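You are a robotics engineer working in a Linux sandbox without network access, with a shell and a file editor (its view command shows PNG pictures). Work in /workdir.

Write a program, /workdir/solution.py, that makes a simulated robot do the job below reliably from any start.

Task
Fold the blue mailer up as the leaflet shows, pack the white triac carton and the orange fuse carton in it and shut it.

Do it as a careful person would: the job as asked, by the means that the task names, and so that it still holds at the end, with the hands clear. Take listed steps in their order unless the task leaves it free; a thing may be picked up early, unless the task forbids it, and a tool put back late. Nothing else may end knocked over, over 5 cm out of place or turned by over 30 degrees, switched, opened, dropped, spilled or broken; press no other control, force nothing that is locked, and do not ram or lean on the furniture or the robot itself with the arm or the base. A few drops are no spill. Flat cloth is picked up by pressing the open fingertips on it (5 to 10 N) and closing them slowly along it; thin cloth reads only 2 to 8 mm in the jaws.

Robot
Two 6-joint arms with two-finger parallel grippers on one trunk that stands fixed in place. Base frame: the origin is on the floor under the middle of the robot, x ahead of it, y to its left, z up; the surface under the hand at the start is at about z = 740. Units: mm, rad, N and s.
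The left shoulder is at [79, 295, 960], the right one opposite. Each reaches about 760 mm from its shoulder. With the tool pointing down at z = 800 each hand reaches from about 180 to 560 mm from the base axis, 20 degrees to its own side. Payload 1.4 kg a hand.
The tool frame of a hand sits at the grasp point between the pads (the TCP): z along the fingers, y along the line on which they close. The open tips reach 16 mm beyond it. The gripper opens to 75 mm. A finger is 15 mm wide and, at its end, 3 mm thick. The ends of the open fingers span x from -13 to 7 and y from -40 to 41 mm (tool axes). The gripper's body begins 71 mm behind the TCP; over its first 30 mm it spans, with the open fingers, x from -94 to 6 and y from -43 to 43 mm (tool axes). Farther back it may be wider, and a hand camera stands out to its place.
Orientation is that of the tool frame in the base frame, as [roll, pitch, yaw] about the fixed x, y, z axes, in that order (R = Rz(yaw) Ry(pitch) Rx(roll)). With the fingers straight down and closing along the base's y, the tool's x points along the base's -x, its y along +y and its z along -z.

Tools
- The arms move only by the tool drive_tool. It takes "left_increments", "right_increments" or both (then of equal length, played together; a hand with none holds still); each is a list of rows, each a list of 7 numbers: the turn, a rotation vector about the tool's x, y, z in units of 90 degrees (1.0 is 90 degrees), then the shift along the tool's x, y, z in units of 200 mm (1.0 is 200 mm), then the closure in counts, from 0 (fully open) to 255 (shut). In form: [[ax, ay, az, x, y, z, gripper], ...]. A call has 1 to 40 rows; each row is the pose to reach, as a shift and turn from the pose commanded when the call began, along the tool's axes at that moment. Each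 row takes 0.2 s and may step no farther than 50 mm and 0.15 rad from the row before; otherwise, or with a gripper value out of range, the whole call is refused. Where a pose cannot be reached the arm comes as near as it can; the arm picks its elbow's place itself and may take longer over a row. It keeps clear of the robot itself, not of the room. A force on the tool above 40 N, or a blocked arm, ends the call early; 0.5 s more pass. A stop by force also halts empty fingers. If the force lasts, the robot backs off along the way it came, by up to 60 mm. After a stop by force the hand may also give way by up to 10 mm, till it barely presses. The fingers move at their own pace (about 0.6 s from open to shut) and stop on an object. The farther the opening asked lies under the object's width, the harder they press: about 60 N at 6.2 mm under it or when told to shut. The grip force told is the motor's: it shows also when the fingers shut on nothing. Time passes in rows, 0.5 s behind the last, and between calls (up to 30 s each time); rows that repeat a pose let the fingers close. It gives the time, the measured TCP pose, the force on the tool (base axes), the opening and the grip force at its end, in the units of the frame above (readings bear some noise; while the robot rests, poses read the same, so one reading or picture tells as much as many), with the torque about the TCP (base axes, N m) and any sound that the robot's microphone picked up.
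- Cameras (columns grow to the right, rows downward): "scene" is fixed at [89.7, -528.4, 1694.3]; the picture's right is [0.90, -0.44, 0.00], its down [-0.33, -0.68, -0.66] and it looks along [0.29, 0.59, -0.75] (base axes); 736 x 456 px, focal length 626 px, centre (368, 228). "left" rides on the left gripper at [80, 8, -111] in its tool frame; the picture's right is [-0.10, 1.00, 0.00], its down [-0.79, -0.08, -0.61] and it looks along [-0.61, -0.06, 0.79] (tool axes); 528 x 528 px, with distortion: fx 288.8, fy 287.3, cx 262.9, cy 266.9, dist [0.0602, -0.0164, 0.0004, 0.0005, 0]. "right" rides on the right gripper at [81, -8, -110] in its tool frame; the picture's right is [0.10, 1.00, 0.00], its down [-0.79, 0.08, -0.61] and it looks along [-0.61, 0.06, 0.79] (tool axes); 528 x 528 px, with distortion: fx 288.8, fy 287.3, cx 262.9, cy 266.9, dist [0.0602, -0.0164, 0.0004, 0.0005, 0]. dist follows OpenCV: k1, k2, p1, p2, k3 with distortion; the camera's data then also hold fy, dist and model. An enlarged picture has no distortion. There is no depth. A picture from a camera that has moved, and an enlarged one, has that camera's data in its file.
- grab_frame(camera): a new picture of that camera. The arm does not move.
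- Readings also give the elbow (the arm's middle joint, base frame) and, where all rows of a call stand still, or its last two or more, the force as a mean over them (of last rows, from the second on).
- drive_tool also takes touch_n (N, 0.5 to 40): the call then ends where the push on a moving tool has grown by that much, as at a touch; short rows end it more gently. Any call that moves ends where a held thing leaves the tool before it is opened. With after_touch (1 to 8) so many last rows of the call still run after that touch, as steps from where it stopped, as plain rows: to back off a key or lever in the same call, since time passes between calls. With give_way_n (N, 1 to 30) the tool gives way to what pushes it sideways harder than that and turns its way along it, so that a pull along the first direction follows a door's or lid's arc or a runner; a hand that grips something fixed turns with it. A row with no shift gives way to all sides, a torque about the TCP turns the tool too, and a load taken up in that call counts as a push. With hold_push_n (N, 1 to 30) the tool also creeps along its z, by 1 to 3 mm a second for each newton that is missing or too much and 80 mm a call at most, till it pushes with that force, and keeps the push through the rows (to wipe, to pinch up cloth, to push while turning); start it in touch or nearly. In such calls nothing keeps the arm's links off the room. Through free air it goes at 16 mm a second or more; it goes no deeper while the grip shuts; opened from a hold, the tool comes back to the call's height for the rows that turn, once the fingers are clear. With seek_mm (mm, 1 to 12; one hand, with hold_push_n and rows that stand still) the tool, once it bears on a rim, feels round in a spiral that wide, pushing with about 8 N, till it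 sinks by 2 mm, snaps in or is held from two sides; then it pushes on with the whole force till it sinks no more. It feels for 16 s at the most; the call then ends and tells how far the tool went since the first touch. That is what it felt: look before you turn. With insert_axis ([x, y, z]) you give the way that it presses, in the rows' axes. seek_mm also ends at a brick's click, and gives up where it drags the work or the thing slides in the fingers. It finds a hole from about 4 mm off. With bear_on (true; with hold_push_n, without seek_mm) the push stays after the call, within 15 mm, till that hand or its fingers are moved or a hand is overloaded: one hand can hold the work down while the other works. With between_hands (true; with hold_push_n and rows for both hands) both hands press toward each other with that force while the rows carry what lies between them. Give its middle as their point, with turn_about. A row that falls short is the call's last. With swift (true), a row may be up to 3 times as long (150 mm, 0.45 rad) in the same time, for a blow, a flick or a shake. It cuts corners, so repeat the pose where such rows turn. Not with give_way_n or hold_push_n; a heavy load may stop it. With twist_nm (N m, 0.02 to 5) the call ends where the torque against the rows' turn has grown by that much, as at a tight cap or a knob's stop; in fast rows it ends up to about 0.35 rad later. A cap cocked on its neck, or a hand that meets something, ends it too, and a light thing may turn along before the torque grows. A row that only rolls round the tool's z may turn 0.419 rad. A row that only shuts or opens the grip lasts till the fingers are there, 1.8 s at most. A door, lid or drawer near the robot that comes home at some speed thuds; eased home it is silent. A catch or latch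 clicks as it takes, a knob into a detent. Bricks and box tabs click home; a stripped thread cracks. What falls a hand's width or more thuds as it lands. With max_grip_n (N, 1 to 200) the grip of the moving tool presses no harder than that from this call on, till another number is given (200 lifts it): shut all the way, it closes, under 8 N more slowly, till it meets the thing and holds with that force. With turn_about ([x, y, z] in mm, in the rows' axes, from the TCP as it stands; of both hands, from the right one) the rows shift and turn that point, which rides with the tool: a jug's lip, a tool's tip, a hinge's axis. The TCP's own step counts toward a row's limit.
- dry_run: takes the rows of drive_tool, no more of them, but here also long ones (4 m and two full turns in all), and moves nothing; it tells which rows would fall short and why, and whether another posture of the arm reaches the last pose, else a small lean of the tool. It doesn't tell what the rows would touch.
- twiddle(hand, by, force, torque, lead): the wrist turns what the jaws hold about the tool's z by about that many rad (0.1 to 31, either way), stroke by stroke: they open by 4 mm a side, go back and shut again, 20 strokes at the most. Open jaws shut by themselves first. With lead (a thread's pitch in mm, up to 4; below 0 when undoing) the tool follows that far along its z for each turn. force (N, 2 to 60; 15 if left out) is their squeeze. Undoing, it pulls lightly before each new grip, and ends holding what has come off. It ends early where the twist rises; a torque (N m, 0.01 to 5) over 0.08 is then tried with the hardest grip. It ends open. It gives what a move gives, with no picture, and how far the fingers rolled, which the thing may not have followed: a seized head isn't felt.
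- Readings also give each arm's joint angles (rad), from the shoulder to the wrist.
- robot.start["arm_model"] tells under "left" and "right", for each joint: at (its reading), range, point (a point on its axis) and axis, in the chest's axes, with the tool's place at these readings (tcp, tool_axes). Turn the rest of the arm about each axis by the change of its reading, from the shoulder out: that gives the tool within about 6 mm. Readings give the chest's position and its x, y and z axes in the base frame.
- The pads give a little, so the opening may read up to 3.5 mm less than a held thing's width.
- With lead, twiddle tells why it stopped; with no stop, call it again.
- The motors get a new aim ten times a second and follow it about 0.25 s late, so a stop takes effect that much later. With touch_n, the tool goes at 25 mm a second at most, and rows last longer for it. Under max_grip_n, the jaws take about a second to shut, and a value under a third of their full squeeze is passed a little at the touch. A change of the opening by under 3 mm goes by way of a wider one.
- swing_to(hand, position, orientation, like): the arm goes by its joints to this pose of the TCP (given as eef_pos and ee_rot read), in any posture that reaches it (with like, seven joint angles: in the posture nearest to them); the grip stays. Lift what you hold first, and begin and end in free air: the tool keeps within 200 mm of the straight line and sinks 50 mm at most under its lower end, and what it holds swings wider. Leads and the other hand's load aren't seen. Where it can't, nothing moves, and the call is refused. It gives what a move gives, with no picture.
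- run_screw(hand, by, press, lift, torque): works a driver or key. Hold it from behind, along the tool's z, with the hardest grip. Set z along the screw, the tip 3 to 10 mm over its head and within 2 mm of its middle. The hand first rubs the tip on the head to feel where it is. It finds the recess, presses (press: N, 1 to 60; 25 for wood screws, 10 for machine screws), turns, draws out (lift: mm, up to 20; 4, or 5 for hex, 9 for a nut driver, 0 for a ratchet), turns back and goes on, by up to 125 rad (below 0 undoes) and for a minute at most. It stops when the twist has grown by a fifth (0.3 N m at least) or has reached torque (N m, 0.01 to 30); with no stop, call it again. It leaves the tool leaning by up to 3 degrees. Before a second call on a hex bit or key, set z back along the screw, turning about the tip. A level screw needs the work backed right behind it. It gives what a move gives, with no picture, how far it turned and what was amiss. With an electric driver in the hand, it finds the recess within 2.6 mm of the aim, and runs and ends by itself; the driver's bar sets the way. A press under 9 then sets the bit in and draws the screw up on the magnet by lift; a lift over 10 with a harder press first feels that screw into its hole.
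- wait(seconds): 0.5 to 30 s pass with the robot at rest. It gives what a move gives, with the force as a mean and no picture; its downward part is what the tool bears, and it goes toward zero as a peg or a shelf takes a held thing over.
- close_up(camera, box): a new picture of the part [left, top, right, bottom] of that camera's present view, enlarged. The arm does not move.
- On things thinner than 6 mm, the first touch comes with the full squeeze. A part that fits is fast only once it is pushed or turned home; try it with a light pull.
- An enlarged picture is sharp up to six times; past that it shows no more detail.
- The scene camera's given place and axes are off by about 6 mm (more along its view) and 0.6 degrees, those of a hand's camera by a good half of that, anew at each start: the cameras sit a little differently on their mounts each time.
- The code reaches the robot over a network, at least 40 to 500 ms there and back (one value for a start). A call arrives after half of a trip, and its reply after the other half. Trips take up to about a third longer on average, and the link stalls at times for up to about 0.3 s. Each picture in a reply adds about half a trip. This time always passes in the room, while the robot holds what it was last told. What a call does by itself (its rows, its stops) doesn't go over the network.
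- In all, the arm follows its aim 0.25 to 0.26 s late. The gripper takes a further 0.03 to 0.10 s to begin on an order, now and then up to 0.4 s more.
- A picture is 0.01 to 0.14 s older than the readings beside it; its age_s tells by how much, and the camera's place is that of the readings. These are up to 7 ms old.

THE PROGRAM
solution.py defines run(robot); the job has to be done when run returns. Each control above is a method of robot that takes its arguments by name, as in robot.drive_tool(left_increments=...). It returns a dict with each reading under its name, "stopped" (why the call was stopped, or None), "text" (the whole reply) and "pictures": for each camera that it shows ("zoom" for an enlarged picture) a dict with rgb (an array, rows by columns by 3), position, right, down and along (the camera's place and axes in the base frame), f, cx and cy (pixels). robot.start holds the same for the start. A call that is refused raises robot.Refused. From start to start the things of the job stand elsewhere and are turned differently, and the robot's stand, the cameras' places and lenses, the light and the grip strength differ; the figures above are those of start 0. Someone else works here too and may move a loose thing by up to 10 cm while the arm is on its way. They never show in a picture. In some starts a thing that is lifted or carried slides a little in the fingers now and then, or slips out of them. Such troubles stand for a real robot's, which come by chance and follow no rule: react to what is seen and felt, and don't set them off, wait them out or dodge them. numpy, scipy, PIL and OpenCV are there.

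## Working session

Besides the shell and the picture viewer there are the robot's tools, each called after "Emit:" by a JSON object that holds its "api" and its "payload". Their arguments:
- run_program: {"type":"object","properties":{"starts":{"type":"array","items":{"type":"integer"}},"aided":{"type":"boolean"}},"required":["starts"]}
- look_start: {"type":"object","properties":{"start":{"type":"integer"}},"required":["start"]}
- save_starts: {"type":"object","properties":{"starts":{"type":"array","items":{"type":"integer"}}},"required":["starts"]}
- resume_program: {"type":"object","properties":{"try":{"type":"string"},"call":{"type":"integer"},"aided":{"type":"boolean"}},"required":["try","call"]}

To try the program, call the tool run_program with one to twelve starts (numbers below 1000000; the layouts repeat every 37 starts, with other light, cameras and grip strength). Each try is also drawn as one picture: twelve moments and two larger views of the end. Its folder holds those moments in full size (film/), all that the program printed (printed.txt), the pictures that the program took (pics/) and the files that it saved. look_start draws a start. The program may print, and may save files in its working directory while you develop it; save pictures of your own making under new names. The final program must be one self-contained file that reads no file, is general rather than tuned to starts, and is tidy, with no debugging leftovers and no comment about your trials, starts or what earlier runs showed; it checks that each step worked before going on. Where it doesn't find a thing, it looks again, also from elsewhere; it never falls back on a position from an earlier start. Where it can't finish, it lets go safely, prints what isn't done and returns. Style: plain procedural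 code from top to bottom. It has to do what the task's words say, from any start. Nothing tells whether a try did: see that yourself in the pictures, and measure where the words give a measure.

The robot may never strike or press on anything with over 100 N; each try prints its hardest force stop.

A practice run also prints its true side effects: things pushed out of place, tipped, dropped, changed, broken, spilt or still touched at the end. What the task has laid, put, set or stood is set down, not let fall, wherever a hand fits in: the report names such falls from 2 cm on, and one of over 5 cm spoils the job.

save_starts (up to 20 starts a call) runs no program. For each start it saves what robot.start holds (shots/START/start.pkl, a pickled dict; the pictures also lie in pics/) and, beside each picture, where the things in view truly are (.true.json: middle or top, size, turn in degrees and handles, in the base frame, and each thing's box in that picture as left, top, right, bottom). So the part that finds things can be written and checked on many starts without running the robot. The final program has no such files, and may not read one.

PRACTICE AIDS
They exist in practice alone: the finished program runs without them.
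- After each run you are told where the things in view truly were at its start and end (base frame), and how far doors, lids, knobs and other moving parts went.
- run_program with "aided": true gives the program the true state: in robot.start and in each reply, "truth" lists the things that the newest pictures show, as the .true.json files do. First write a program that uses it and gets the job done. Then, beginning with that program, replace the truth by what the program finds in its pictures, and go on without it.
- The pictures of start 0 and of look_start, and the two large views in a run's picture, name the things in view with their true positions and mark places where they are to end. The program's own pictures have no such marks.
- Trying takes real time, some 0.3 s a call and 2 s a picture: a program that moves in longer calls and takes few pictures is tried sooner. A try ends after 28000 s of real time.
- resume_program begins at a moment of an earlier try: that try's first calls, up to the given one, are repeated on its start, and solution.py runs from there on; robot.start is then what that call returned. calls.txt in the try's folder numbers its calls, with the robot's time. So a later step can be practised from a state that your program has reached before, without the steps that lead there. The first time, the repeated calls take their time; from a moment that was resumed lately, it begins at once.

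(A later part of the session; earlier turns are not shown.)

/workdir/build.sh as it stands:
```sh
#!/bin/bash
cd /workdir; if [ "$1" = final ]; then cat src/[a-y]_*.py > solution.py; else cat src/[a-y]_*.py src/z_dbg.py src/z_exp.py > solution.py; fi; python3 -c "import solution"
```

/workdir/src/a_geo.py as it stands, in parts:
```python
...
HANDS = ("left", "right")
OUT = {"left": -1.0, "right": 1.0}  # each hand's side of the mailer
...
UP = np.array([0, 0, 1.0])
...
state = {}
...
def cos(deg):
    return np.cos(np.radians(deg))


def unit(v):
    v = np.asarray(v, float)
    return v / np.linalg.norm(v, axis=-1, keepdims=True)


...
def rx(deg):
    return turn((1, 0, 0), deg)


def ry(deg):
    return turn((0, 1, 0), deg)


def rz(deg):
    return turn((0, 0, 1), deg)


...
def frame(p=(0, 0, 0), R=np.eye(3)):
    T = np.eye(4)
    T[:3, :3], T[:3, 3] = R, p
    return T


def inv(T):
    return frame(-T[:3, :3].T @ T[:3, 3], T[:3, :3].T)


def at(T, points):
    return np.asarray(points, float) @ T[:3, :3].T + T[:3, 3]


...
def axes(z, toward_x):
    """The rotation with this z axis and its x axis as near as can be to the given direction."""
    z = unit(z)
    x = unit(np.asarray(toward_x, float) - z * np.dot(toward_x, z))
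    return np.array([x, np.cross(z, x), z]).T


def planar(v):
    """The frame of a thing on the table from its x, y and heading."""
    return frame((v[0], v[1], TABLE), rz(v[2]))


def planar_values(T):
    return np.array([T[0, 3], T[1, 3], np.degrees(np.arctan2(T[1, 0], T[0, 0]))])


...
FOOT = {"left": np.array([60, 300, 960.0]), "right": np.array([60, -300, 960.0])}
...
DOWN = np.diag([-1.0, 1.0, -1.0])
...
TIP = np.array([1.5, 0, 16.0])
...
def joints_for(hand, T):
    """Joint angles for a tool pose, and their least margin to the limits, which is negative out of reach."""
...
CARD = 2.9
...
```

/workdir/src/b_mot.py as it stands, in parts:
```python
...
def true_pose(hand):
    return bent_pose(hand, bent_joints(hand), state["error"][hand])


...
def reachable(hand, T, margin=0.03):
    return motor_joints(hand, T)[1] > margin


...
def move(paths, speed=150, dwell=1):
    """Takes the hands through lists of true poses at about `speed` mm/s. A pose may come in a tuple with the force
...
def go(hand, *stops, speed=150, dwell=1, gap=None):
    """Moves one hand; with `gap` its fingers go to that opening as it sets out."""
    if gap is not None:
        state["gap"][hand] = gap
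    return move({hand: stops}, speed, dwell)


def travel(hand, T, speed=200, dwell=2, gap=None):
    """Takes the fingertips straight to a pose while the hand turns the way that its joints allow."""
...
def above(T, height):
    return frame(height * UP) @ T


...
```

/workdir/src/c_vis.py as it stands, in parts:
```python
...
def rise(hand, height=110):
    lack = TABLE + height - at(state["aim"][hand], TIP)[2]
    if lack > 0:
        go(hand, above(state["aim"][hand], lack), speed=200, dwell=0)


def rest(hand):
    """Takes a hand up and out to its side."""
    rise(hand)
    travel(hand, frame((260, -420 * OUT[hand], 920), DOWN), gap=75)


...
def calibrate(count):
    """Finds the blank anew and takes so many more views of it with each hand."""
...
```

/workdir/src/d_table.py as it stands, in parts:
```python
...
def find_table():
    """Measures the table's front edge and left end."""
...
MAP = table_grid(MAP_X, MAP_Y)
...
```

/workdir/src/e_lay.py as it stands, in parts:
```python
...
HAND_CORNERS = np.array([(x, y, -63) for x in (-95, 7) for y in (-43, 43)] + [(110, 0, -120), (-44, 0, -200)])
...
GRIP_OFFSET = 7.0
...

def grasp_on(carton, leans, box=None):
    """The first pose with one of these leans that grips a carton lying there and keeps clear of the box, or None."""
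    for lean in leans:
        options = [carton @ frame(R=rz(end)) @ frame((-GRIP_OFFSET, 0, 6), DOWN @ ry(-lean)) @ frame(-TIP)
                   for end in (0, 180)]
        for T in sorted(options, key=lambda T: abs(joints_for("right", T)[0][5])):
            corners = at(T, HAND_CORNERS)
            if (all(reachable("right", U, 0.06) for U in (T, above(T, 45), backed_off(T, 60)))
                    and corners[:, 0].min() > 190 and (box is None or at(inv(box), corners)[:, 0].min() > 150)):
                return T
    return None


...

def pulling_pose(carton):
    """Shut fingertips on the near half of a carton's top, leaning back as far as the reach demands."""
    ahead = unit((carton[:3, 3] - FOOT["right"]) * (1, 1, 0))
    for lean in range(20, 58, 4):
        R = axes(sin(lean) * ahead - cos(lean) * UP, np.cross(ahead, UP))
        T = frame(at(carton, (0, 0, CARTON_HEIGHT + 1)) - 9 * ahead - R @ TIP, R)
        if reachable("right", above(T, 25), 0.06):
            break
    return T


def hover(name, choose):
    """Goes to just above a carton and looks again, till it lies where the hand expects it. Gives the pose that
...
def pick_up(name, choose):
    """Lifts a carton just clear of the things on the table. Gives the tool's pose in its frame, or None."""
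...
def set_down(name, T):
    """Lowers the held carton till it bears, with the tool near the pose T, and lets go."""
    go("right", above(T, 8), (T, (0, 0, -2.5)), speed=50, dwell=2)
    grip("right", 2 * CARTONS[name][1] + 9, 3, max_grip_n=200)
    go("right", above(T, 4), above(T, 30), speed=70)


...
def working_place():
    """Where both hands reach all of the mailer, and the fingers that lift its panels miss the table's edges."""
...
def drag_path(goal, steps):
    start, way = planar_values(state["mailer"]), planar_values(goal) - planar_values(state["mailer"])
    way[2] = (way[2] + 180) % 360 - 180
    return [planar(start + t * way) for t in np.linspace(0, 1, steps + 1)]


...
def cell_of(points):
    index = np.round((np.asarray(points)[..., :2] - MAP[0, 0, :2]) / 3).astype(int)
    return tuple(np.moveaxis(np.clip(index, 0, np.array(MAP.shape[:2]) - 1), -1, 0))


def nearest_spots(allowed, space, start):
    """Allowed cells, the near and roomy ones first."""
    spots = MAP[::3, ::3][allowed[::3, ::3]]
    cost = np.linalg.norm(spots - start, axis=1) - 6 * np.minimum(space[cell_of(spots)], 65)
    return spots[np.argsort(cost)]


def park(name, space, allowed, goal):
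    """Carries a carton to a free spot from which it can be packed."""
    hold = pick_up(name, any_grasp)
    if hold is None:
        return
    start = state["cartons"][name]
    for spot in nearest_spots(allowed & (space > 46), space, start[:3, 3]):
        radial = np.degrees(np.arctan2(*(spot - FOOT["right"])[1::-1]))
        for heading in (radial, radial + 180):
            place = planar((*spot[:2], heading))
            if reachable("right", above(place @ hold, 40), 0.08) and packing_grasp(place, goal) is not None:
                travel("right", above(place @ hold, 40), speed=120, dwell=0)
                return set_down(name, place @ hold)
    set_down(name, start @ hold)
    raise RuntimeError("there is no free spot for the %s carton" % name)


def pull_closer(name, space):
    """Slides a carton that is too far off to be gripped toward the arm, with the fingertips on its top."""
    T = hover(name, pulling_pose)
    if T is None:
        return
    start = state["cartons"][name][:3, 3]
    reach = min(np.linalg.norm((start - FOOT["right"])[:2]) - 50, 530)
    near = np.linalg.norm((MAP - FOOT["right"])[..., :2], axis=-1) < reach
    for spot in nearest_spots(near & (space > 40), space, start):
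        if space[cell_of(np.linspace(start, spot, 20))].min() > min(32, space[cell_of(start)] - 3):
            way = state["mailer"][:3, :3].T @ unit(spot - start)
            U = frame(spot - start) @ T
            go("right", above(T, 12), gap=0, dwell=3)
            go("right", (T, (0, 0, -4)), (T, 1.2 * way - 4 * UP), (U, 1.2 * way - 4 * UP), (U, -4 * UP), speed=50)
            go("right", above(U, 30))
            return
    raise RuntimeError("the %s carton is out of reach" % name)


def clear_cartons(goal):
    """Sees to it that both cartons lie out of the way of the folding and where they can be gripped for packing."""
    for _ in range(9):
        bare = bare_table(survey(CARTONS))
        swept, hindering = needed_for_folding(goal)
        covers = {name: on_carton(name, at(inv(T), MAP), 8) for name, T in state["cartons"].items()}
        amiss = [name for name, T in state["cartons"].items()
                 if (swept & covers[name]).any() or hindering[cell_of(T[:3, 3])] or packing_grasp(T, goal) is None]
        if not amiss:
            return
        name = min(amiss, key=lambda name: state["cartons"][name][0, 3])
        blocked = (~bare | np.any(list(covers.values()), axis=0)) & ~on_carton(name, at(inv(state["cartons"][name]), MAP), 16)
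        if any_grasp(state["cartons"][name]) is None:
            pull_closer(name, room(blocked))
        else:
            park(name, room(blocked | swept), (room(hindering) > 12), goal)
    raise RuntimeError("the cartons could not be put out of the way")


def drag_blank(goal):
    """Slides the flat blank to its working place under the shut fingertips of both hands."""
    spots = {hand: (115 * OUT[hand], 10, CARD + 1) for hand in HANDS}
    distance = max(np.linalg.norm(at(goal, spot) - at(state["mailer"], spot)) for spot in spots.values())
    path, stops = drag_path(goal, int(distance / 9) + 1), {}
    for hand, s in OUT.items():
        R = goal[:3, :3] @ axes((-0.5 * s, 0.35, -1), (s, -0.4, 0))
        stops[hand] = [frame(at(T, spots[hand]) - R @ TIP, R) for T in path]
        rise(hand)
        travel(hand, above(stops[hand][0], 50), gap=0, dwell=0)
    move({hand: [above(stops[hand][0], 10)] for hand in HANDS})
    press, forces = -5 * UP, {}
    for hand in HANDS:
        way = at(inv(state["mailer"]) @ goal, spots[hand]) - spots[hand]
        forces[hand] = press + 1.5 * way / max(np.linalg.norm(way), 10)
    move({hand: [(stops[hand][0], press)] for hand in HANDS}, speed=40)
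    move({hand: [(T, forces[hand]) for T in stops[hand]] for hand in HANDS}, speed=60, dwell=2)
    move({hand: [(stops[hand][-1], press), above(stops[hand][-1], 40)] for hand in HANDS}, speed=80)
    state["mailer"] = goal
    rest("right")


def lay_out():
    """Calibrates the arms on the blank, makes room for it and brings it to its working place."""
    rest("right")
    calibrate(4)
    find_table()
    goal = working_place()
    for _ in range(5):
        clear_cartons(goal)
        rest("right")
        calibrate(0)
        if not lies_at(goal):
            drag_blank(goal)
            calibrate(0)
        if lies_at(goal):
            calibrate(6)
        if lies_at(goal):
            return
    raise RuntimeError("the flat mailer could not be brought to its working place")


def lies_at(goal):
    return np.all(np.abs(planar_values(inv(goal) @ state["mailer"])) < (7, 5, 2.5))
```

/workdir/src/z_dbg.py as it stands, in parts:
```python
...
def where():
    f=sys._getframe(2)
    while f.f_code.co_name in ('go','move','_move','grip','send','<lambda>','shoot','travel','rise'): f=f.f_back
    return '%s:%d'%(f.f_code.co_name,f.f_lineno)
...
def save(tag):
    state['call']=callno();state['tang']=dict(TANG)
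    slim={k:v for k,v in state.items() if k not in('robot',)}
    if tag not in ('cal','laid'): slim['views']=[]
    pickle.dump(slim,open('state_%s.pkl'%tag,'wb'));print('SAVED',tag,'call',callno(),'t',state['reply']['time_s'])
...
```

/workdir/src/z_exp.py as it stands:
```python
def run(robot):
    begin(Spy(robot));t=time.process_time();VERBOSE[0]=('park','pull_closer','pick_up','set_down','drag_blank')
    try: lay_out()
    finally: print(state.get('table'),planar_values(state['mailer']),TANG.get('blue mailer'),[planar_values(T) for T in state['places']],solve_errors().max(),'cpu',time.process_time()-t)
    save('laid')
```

Emit:
{"api": "run_program", "payload": {"starts": [5,17], "aided": true}}

```text
start 5: the program ran to its end; ended at 550 s after 286 calls; force stops 0; side effects: none; picture: runs/045_start5/film.png
truly, at the start (base frame, mm): blue mailer middle [368.0, 197.0, 741.0], turned -80.0 degrees; white triac carton middle [314.0, -40.0, 749.0], turned 117.0 degrees; blue mailer inside top [372.0, 198.0, 743.0], turned -80.0 degrees; orange fuse carton middle [589.0, 28.0, 749.0], turned -171.0 degrees; scrap tray middle [335.0, -355.0, 751.0], turned -90.0 degrees; cartridge fuse middle [369.0, -530.0, 751.0], turned -90.0 degrees; blue mailer left outer wall middle [348.0, 320.0, 741.0], turned to -0.0 degrees (shut 90.0, open 0.0); blue mailer front wall middle [283.0, 183.0, 741.0], turned to 0.0 degrees (shut 90.0, open 0.0); fuse rest middle [390.0, -530.0, 745.0], turned -90.0 degrees; blue mailer left front ear middle [265.0, 296.0, 741.0], turned to -0.0 degrees (shut 90.0, open 0.0); red thumb nut middle [503.0, -320.0, 790.0], turned -90.0 degrees; cartridge fuse middle [413.0, -530.0, 751.0], turned -90.0 degrees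; blue mailer back wall middle [454.0, 212.0, 741.0], turned to -0.0 degrees (shut 90.0, open 0.0); blue mailer left wall top middle [342.0, 353.0, 741.0], turned to 0.0 degrees (shut 90.0, open 0.0); blue mailer left back ear middle [433.0, 325.0, 741.0], turned to 0.0 degrees (shut 90.0, open 0.0); blue mailer left inner wall middle [336.0, 386.0, 741.0], turned to 0.0 degrees (shut 90.0, open 0.0)
truly, at the end (base frame, mm): blue mailer middle [399.0, 124.0, 742.0], turned -89.0 degrees; white triac carton middle [517.0, -114.0, 749.0], turned 22.0 degrees; blue mailer inside top [403.0, 124.0, 743.0], turned -89.0 degrees; orange fuse carton middle [359.0, -254.0, 749.0], turned -171.0 degrees; scrap tray middle [335.0, -355.0, 751.0], turned -90.0 degrees; cartridge fuse middle [369.0, -530.0, 751.0], turned -90.0 degrees; blue mailer left inner wall middle [395.0, 315.0, 742.0], turned to -0.0 degrees (shut 90.0, open 0.0); fuse rest middle [390.0, -530.0, 745.0], turned -90.0 degrees; cartridge fuse middle [413.0, -530.0, 751.0], turned -90.0 degrees; blue mailer left front ear middle [311.0, 237.0, 742.0], turned to 0.1 degrees (shut 90.0, open 0.0); ring choke middle [365.0, -600.0, 746.0], turned -90.0 degrees; blue mailer left outer wall middle [396.0, 248.0, 742.0], turned to 0.0 degrees (shut 90.0, open 0.0); red thumb nut middle [503.0, -320.0, 790.0], turned -90.0 degrees; ring choke middle [425.0, -600.0, 746.0], turned -90.0 degrees; scorched processor middle [335.0, -175.0, 757.0], turned -90.0 degrees; triac module middle [365.0, -665.0, 757.0], turned -90.0 degrees
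truly, parts that move: blue mailer left outer wall turns from 90 (shut) to 0 (open) degrees: -0 at the start, -0 to -0 on the way, 0 at the end; blue mailer front wall turns from 90 (shut) to 0 (open) degrees: 0 at the start, 0 to 0.1 on the way, 0.1 at the end; blue mailer left front ear turns from 90 (shut) to 0 (open) degrees: -0 at the start, -0 to 0.1 on the way, 0.1 at the end; blue mailer back wall turns from 90 (shut) to 0 (open) degrees: -0 at the start, -0 to -0 on the way, 0 at the end; blue mailer left wall top turns from 90 (shut) to 0 (open) degrees: 0 at the start, 0 to 0.4 on the way, 0.4 at the end; blue mailer left back ear turns from 90 (shut) to 0 (open) degrees: 0 at the start, 0 to 0.1 on the way, 0.1 at the end; blue mailer left inner wall turns from 90 (shut) to 0 (open) degrees: 0 at the start, 0 to 0 on the way, -0 at the end; blue mailer right outer wall turns from 90 (shut) to 0 (open) degrees: -0 at the start, -0 to -0 on the way, -0 at the end
-1  0  0] F [ 0 -1  1] g0.0 r [198   7  44] off [-1 -1  0] F [0 0 0] g0.0 blue[402, 131, 742, -88, 0]
drag_blank:1050 #180 l [-115    6   51] off [ 0 -4 -3] F [ 0 -1  2] g0.0 
drag_blank:1050 #181 r [116   7  52] off [ 1 -3 -2] F [0 0 1] g0.0 
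drag_blank:1051 #182 l [-114   10   14] off [1 0 0] F [0 0 1] g0.0 r [115   8  15] off [ 0 -2  1] F [ 0  0 -1] g0.0 
drag_blank:1056 #183 l [-114    2    4] off [ 1 -8  0] F [ 1  2 -6] g0.0 r [117   3   5] off [ 2 -7  2] F [-1  2 -8] g0.0 
drag_blank:1057 #184 l [-109    2    4] off [-8 -4  1] F [  4   3 -10] g0.0 r [124   3   5] off [-5 -2  2] F [ 2  0 -5] g0.0 blue[402, 128, 741, -89, 0]
drag_blank:1058 #185 l [-103    8   44] off [-2  1  0] F [1 0 0] g0.0 r [127   4  43] off [-1  0 -1] F [1 0 1] g0.0 blue[401, 126, 742, -89, 0]
drag_blank:1050 #210 l [-116    7   51] off [-1 -3 -3] F [0 0 1] g0.0 
drag_blank:1050 #211 r [115   8  52] off [ 0 -2 -1] F [0 0 0] g0.0 
drag_blank:1051 #212 l [-115    7   12] off [ 0 -3 -2] F [ 0 -1  1] g0.0 r [115   8  14] off [ 0 -2  0] F [0 0 0] g0.0 
drag_blank:1056 #213 l [-116    1    4] off [-1 -9  0] F [ 1  2 -8] g0.0 r [118   5   5] off [ 3 -5  1] F [-1  2 -8] g0.0 
drag_blank:1057 #214 l [-114    1    4] off [-8 -6  0] F [ 4  2 -9] g0.0 r [119   5   5] off [-4 -1  1] F [ 2 -1 -4] g0.0 
drag_blank:1058 #215 l [-109    6   43] off [-2 -1 -1] F [0 0 0] g0.0 r [125   4  43] off [ 2 -2 -1] F [0 0 1] g0.0 
drag_blank:1050 #240 l [-117    6   52] off [-2 -4 -2] F [0 0 0] g0.0 
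drag_blank:1050 #241 r [116   8  55] off [ 1 -2  1] F [ 0  1 -1] g0.0 
drag_blank:1051 #242 l [-115    7   13] off [ 0 -3 -1] F [ 0 -1  2] g0.0 r [114   8  15] off [-1 -2  1] F [0 0 0] g0.0 
drag_blank:1056 #243 l [-116    2    4] off [-1 -8  0] F [ 1  2 -7] g0.0 r [118   4   6] off [ 3 -6  2] F [-1  2 -8] g0.0 
drag_blank:1057 #244 l [-115    1    4] off [-8 -6  0] F [  4   2 -10] g0.0 r [119   4   5] off [-4 -2  1] F [ 1  0 -6] g0.0 
drag_blank:1058 #245 l [-110    9   43] off [-3  1 -1] F [1 0 0] g0.0 r [122   6  43] off [ 0  0 -1] F [0 0 0] g0.0 blue[399, 124, 742, -89, 0]
(np.int64(248), np.int64(486)) [393.8 131.8 -87.8] [399. 124. 742. -89.   0.] [array([361.8, 204.4, -79.5]), array([362.1, 204.5, -79.4]), array([396.9, 138.9, -87.5]), array([396.9, 139.2, -87.5]), array([395.8, 133.7, -87.7]), array([396.1, 133.8, -87.8]), array([395. , 132.9, -87.8]), array([395.2, 133. , -87.8]), array([394.1, 131.9, -87.7]), array([393.8, 131.8, -87.8])] 4.792611961758831 cpu 43.780378408
SAVED laid call 286 t 549.7

start 17: the program crashed; ended at 96 s after 54 calls; force stops 0; side effects: none; picture: runs/045_start17/film.png
truly, at the start (base frame, mm): blue mailer middle [445.0, 59.0, 741.0], turned -83.0 degrees; white triac carton middle [737.0, -190.0, 749.0], turned -68.0 degrees; blue mailer inside top [449.0, 59.0, 743.0], turned -83.0 degrees; orange fuse carton middle [563.0, -239.0, 749.0], turned 164.0 degrees; blue mailer left front ear middle [346.0, 162.0, 741.0], turned to -0.0 degrees (shut 90.0, open 0.0); blue mailer front wall middle [359.0, 48.0, 741.0], turned to -0.0 degrees (shut 90.0, open 0.0); scrap tray middle [435.0, -505.0, 751.0], turned -90.0 degrees; blue mailer left outer wall middle [430.0, 182.0, 741.0], turned to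 -0.0 degrees (shut 90.0, open 0.0); blue mailer left wall top middle [425.0, 215.0, 741.0], turned to 0.0 degrees (shut 90.0, open 0.0); blue mailer left inner wall middle [421.0, 248.0, 741.0], turned to 0.0 degrees (shut 90.0, open 0.0); cartridge fuse middle [469.0, -680.0, 751.0], turned -90.0 degrees; blue mailer right front ear middle [375.0, -66.0, 741.0], turned to -0.0 degrees (shut 90.0, open 0.0); blue mailer left back ear middle [516.0, 184.0, 741.0], turned to 0.0 degrees (shut 90.0, open 0.0); fuse rest middle [490.0, -680.0, 745.0], turned -90.0 degrees; blue mailer back wall middle [532.0, 70.0, 741.0], turned to -0.0 degrees (shut 90.0, open 0.0); cartridge fuse middle [513.0, -680.0, 751.0], turned -90.0 degrees
truly, at the end (base frame, mm): blue mailer middle [445.0, 59.0, 741.0], turned -83.0 degrees; white triac carton middle [571.0, -170.0, 749.0], turned -69.0 degrees; blue mailer inside top [449.0, 59.0, 743.0], turned -83.0 degrees; orange fuse carton middle [563.0, -239.0, 749.0], turned 164.0 degrees; blue mailer right inner wall middle [470.0, -131.0, 741.0], turned to 0.0 degrees (shut 90.0, open 0.0); blue mailer right wall top middle [465.0, -98.0, 741.0], turned to 0.0 degrees (shut 90.0, open 0.0); blue mailer right back ear middle [545.0, -44.0, 741.0], turned to 0.0 degrees (shut 90.0, open 0.0); blue mailer right outer wall middle [461.0, -64.0, 741.0], turned to -0.0 degrees (shut 90.0, open 0.0); scorched processor middle [435.0, -325.0, 757.0], turned -90.0 degrees; chip stand middle [435.0, -325.0, 747.0], turned -90.0 degrees; blue mailer right lid wing middle [630.0, -23.0, 741.0], turned to 0.0 degrees (shut 90.0, open 0.0); red thumb nut middle [603.0, -370.0, 790.0], turned -90.0 degrees; blue mailer right front ear middle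 [375.0, -66.0, 741.0], turned to -0.0 degrees (shut 90.0, open 0.0); finned cooler middle [603.0, -420.0, 780.0], turned -90.0 degrees; blue mailer back wall middle [532.0, 70.0, 741.0], turned to -0.0 degrees (shut 90.0, open 0.0); mainboard middle [595.0, -420.0, 760.0], turned -90.0 degrees
truly, parts that move: blue mailer left front ear turns from 90 (shut) to 0 (open) degrees: -0 at the start, -0 to -0 on the way, -0 at the end; blue mailer front wall turns from 90 (shut) to 0 (open) degrees: -0 at the start, -0 to -0 on the way, -0 at the end; blue mailer left outer wall turns from 90 (shut) to 0 (open) degrees: -0 at the start, -0 to -0 on the way, -0 at the end; blue mailer left wall top turns from 90 (shut) to 0 (open) degrees: 0 at the start, 0 to 0 on the way, 0 at the end; blue mailer left inner wall turns from 90 (shut) to 0 (open) degrees: 0 at the start, 0 to 0 on the way, 0 at the end; blue mailer right front ear turns from 90 (shut) to 0 (open) degrees: -0 at the start, -0 to -0 on the way, -0 at the end; blue mailer left back ear turns from 90 (shut) to 0 (open) degrees: 0 at the start, 0 to 0 on the way, 0 at the end; blue mailer back wall turns from 90 (shut) to 0 (open) degrees: -0 at the start, -0 to -0 on the way, -0 at the end
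       blue[445, 59, 741, -83, 0] orange[563, -239, 749, 164, 0] white[737, -190, 749, -68, 0]
pull_closer:1015 #41 r [280 249  34] off [-2  0  3] F [0 0 0] g0.0 
pull_closer:1016 #42 r [239  83  18] off [ 0  1 -1] F [ 0  0 -4] g0.0 white[572, -170, 749, -69, 0]
pull_closer:1017 #43 r [239  82  47] off [ 1  0 -2] F [0 0 0] g0.0 
(np.int64(348), np.int64(332)) [443.4  59.5 -82.7] [445.  59. 741. -83.   0.] [array([443.4,  59.5, -82.7])] 1.9267338013243511 cpu 8.407029446000001
Traceback (most recent call last):
  File "solution.py", line 1163, in run
    try: lay_out()
         ~~~~~~~^^
  File "solution.py", line 1070, in lay_out
    clear_cartons(goal)
    ~~~~~~~~~~~~~^^^^^^
  File "solution.py", line 1035, in clear_cartons
    pull_closer(name, room(blocked))
    ~~~~~~~~~~~^^^^^^^^^^^^^^^^^^^^^
  File "solution.py", line 1019, in pull_closer
    raise RuntimeError("the %s carton is out of reach" % name)
RuntimeError: the white carton is out of reach
```

```bash
cd /workdir && python3 - <<'E'
s=open('src/e_lay.py').read()
def rep(a,b,new):
    global s
    i=s.index(a);j=s.index(b,i) if b else len(s);s=s[:i]+new+s[j:]
rep('def grasp_on(','def pulling_pose(','''def grasp_on(carton, leans, tilts=(0,), box=None):
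    """The first pose with one of these leans and sideways tilts that grips a carton lying there and keeps clear of
    the box, or None."""
    for tilt in tilts:
        for lean in leans:
            grasp = frame((-GRIP_OFFSET, 0, 6 + abs(tilt) / 8), rx(tilt) @ DOWN @ ry(-lean)) @ frame(-TIP)
            options = [carton @ frame(R=rz(end)) @ grasp for end in (0, 180)]
            for T in sorted(options, key=lambda T: abs(joints_for("right", T)[0][5])):
                corners = at(T, HAND_CORNERS)
                if (reachable("right", T, 0.06) and reachable("right", above(T, 40)) and corners[:, 0].min() > 190
                        and (box is None or at(inv(box), corners)[:, 0].min() > 150)):
                    return T
    return None


def any_grasp(carton):
    return grasp_on(carton, (15, 25, 5, -10, 35, -25), (0, 5, -5, 9, -9))


def packing_grasp(carton, box):
    return grasp_on(carton, (24, 30, 18), box=box)


''')
rep('def nearest_spots(','def clear_cartons(','''def park(name, space, allowed, goal):
    """Carries a carton to a near and roomy spot from which it can be packed."""
    hold = pick_up(name, any_grasp)
    if hold is None:
        return
    start = state["cartons"][name]
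    spots = MAP[::3, ::3][(allowed & (space > 46))[::3, ::3]]
    cost = np.linalg.norm(spots - start[:3, 3], axis=1) - 6 * np.minimum(space[cell_of(spots)], 65)
    for spot in spots[np.argsort(cost)]:
        radial = np.degrees(np.arctan2(*(spot - FOOT["right"])[1::-1]))
        for heading in (radial, radial + 180):
            place = planar((*spot[:2], heading))
            if (reachable("right", above(place @ hold, 40), 0.08)
                    and packing_grasp(place @ frame((10 * cos(heading - radial), 0, 0)), goal) is not None):
                travel("right", above(place @ hold, 40), speed=120, dwell=0)
                return set_down(name, place @ hold)
    set_down(name, start @ hold)
    raise RuntimeError("there is no free spot for the %s carton" % name)


def pull_closer(name, space):
    """Slides a carton that is too far off to be gripped toward the arm, with the fingertips on its top."""
    T = hover(name, pulling_pose)
    if T is None:
        return
    start, spots = state["cartons"][name][:3, 3], MAP[::3, ::3].reshape(-1, 3)
    reach = np.linalg.norm(spots[:, :2] - FOOT["right"][:2], axis=1)
    tightest = space[cell_of(np.linspace(start, spots, 20)[4:])].min(0)
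    cost = 0.3 * np.linalg.norm(spots - start, axis=1) + np.maximum(reach - 505, 0) - 6 * np.minimum(tightest, 40)
    spot = spots[np.where(reach < np.linalg.norm(start[:2] - FOOT["right"][:2]) - 30, cost, np.inf).argmin()]
    U, press = frame(spot - start) @ T, -4 * UP
    pull = press + 1.2 * state["mailer"][:3, :3].T @ unit(spot - start)
    go("right", above(T, 12), gap=0, dwell=3)
    go("right", (T, press), (T, pull), (U, pull), (U, press), speed=50)
    go("right", above(U, 30))


''')
rep('def drag_blank(','def lay_out(','''def drag_blank(goal):
    """Slides the flat blank to its working place under the shut fingertips of both hands."""
    for hand, s in OUT.items():
        R = goal[:3, :3] @ axes((-0.5 * s, 0.35, -1), (s, -0.4, 0))
        rise(hand)
        travel(hand, frame(at(state["mailer"], (115 * s, 10, CARD + 51)) - R @ TIP, R), gap=0, dwell=0)
    move({hand: [above(state["aim"][hand], -40)] for hand in HANDS})
    move({hand: [(above(state["aim"][hand], -10), -4 * UP)] for hand in HANDS}, speed=40, dwell=2)
    spots = {hand: at(inv(state["mailer"]) @ true_pose(hand), TIP) for hand in HANDS}

    def press_along(places, speed):
        paths = {}
        for hand in HANDS:
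            lag = at(state["aim"][hand], TIP) - at(true_pose(hand), TIP)
            shifts = [(at(T, spots[hand]) + lag - at(state["aim"][hand], TIP)) * (1, 1, 0) for T in places]
            paths[hand] = [(frame(shift) @ state["aim"][hand], -4 * UP) for shift in shifts]
        move(paths, speed, dwell=2)

    distance = max(np.linalg.norm(at(goal, spot) - at(state["mailer"], spot)) for spot in spots.values())
    press_along(drag_path(goal, int(distance / 9) + 1), 60)
    for _ in range(4):
        if max(np.linalg.norm((at(goal, spots[hand]) - at(true_pose(hand), TIP))[:2]) for hand in HANDS) > 2.5:
            press_along([goal], 40)
    for hand in HANDS:
        state["aim"][hand] = frame((at(true_pose(hand), TIP) - at(state["aim"][hand], TIP)) * (1, 1, 0)) @ state["aim"][hand]
    move({hand: [(state["aim"][hand], -3 * UP), above(state["aim"][hand], 40)] for hand in HANDS}, speed=80)
    state["mailer"] = goal
    rest("right")


''')
rep('def lay_out(',None,'''def lies_at(goal):
    return np.all(np.abs(planar_values(inv(goal) @ state["mailer"])) < (7, 5, 2.5))


def lay_out():
    """Calibrates the arms on the blank, makes room for it and brings it to its working place."""
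    rest("right")
    calibrate(4)
    find_table()
    goal = working_place()
    for _ in range(5):
        clear_cartons(goal)
        rest("right")
        calibrate(0)
        if not lies_at(goal):
            drag_blank(goal)
        calibrate(6)
        if lies_at(goal):
            return
    raise RuntimeError("the flat mailer could not be brought to its working place")
''')
open('src/e_lay.py','w').write(s)
E
sed -i "s/VERBOSE\[0\]=(.*/VERBOSE[0]=('press_along',)/" src/z_exp.py; ./build.sh; python3 - <<'E'
from PIL import Image
im=Image.open('/workdir/runs/045_start5/film.png');print(im.size);im.resize((im.width*6//10,im.height*6//10)).save('/tmp/m1.png')
E
```

```text
(1280, 1000)
```

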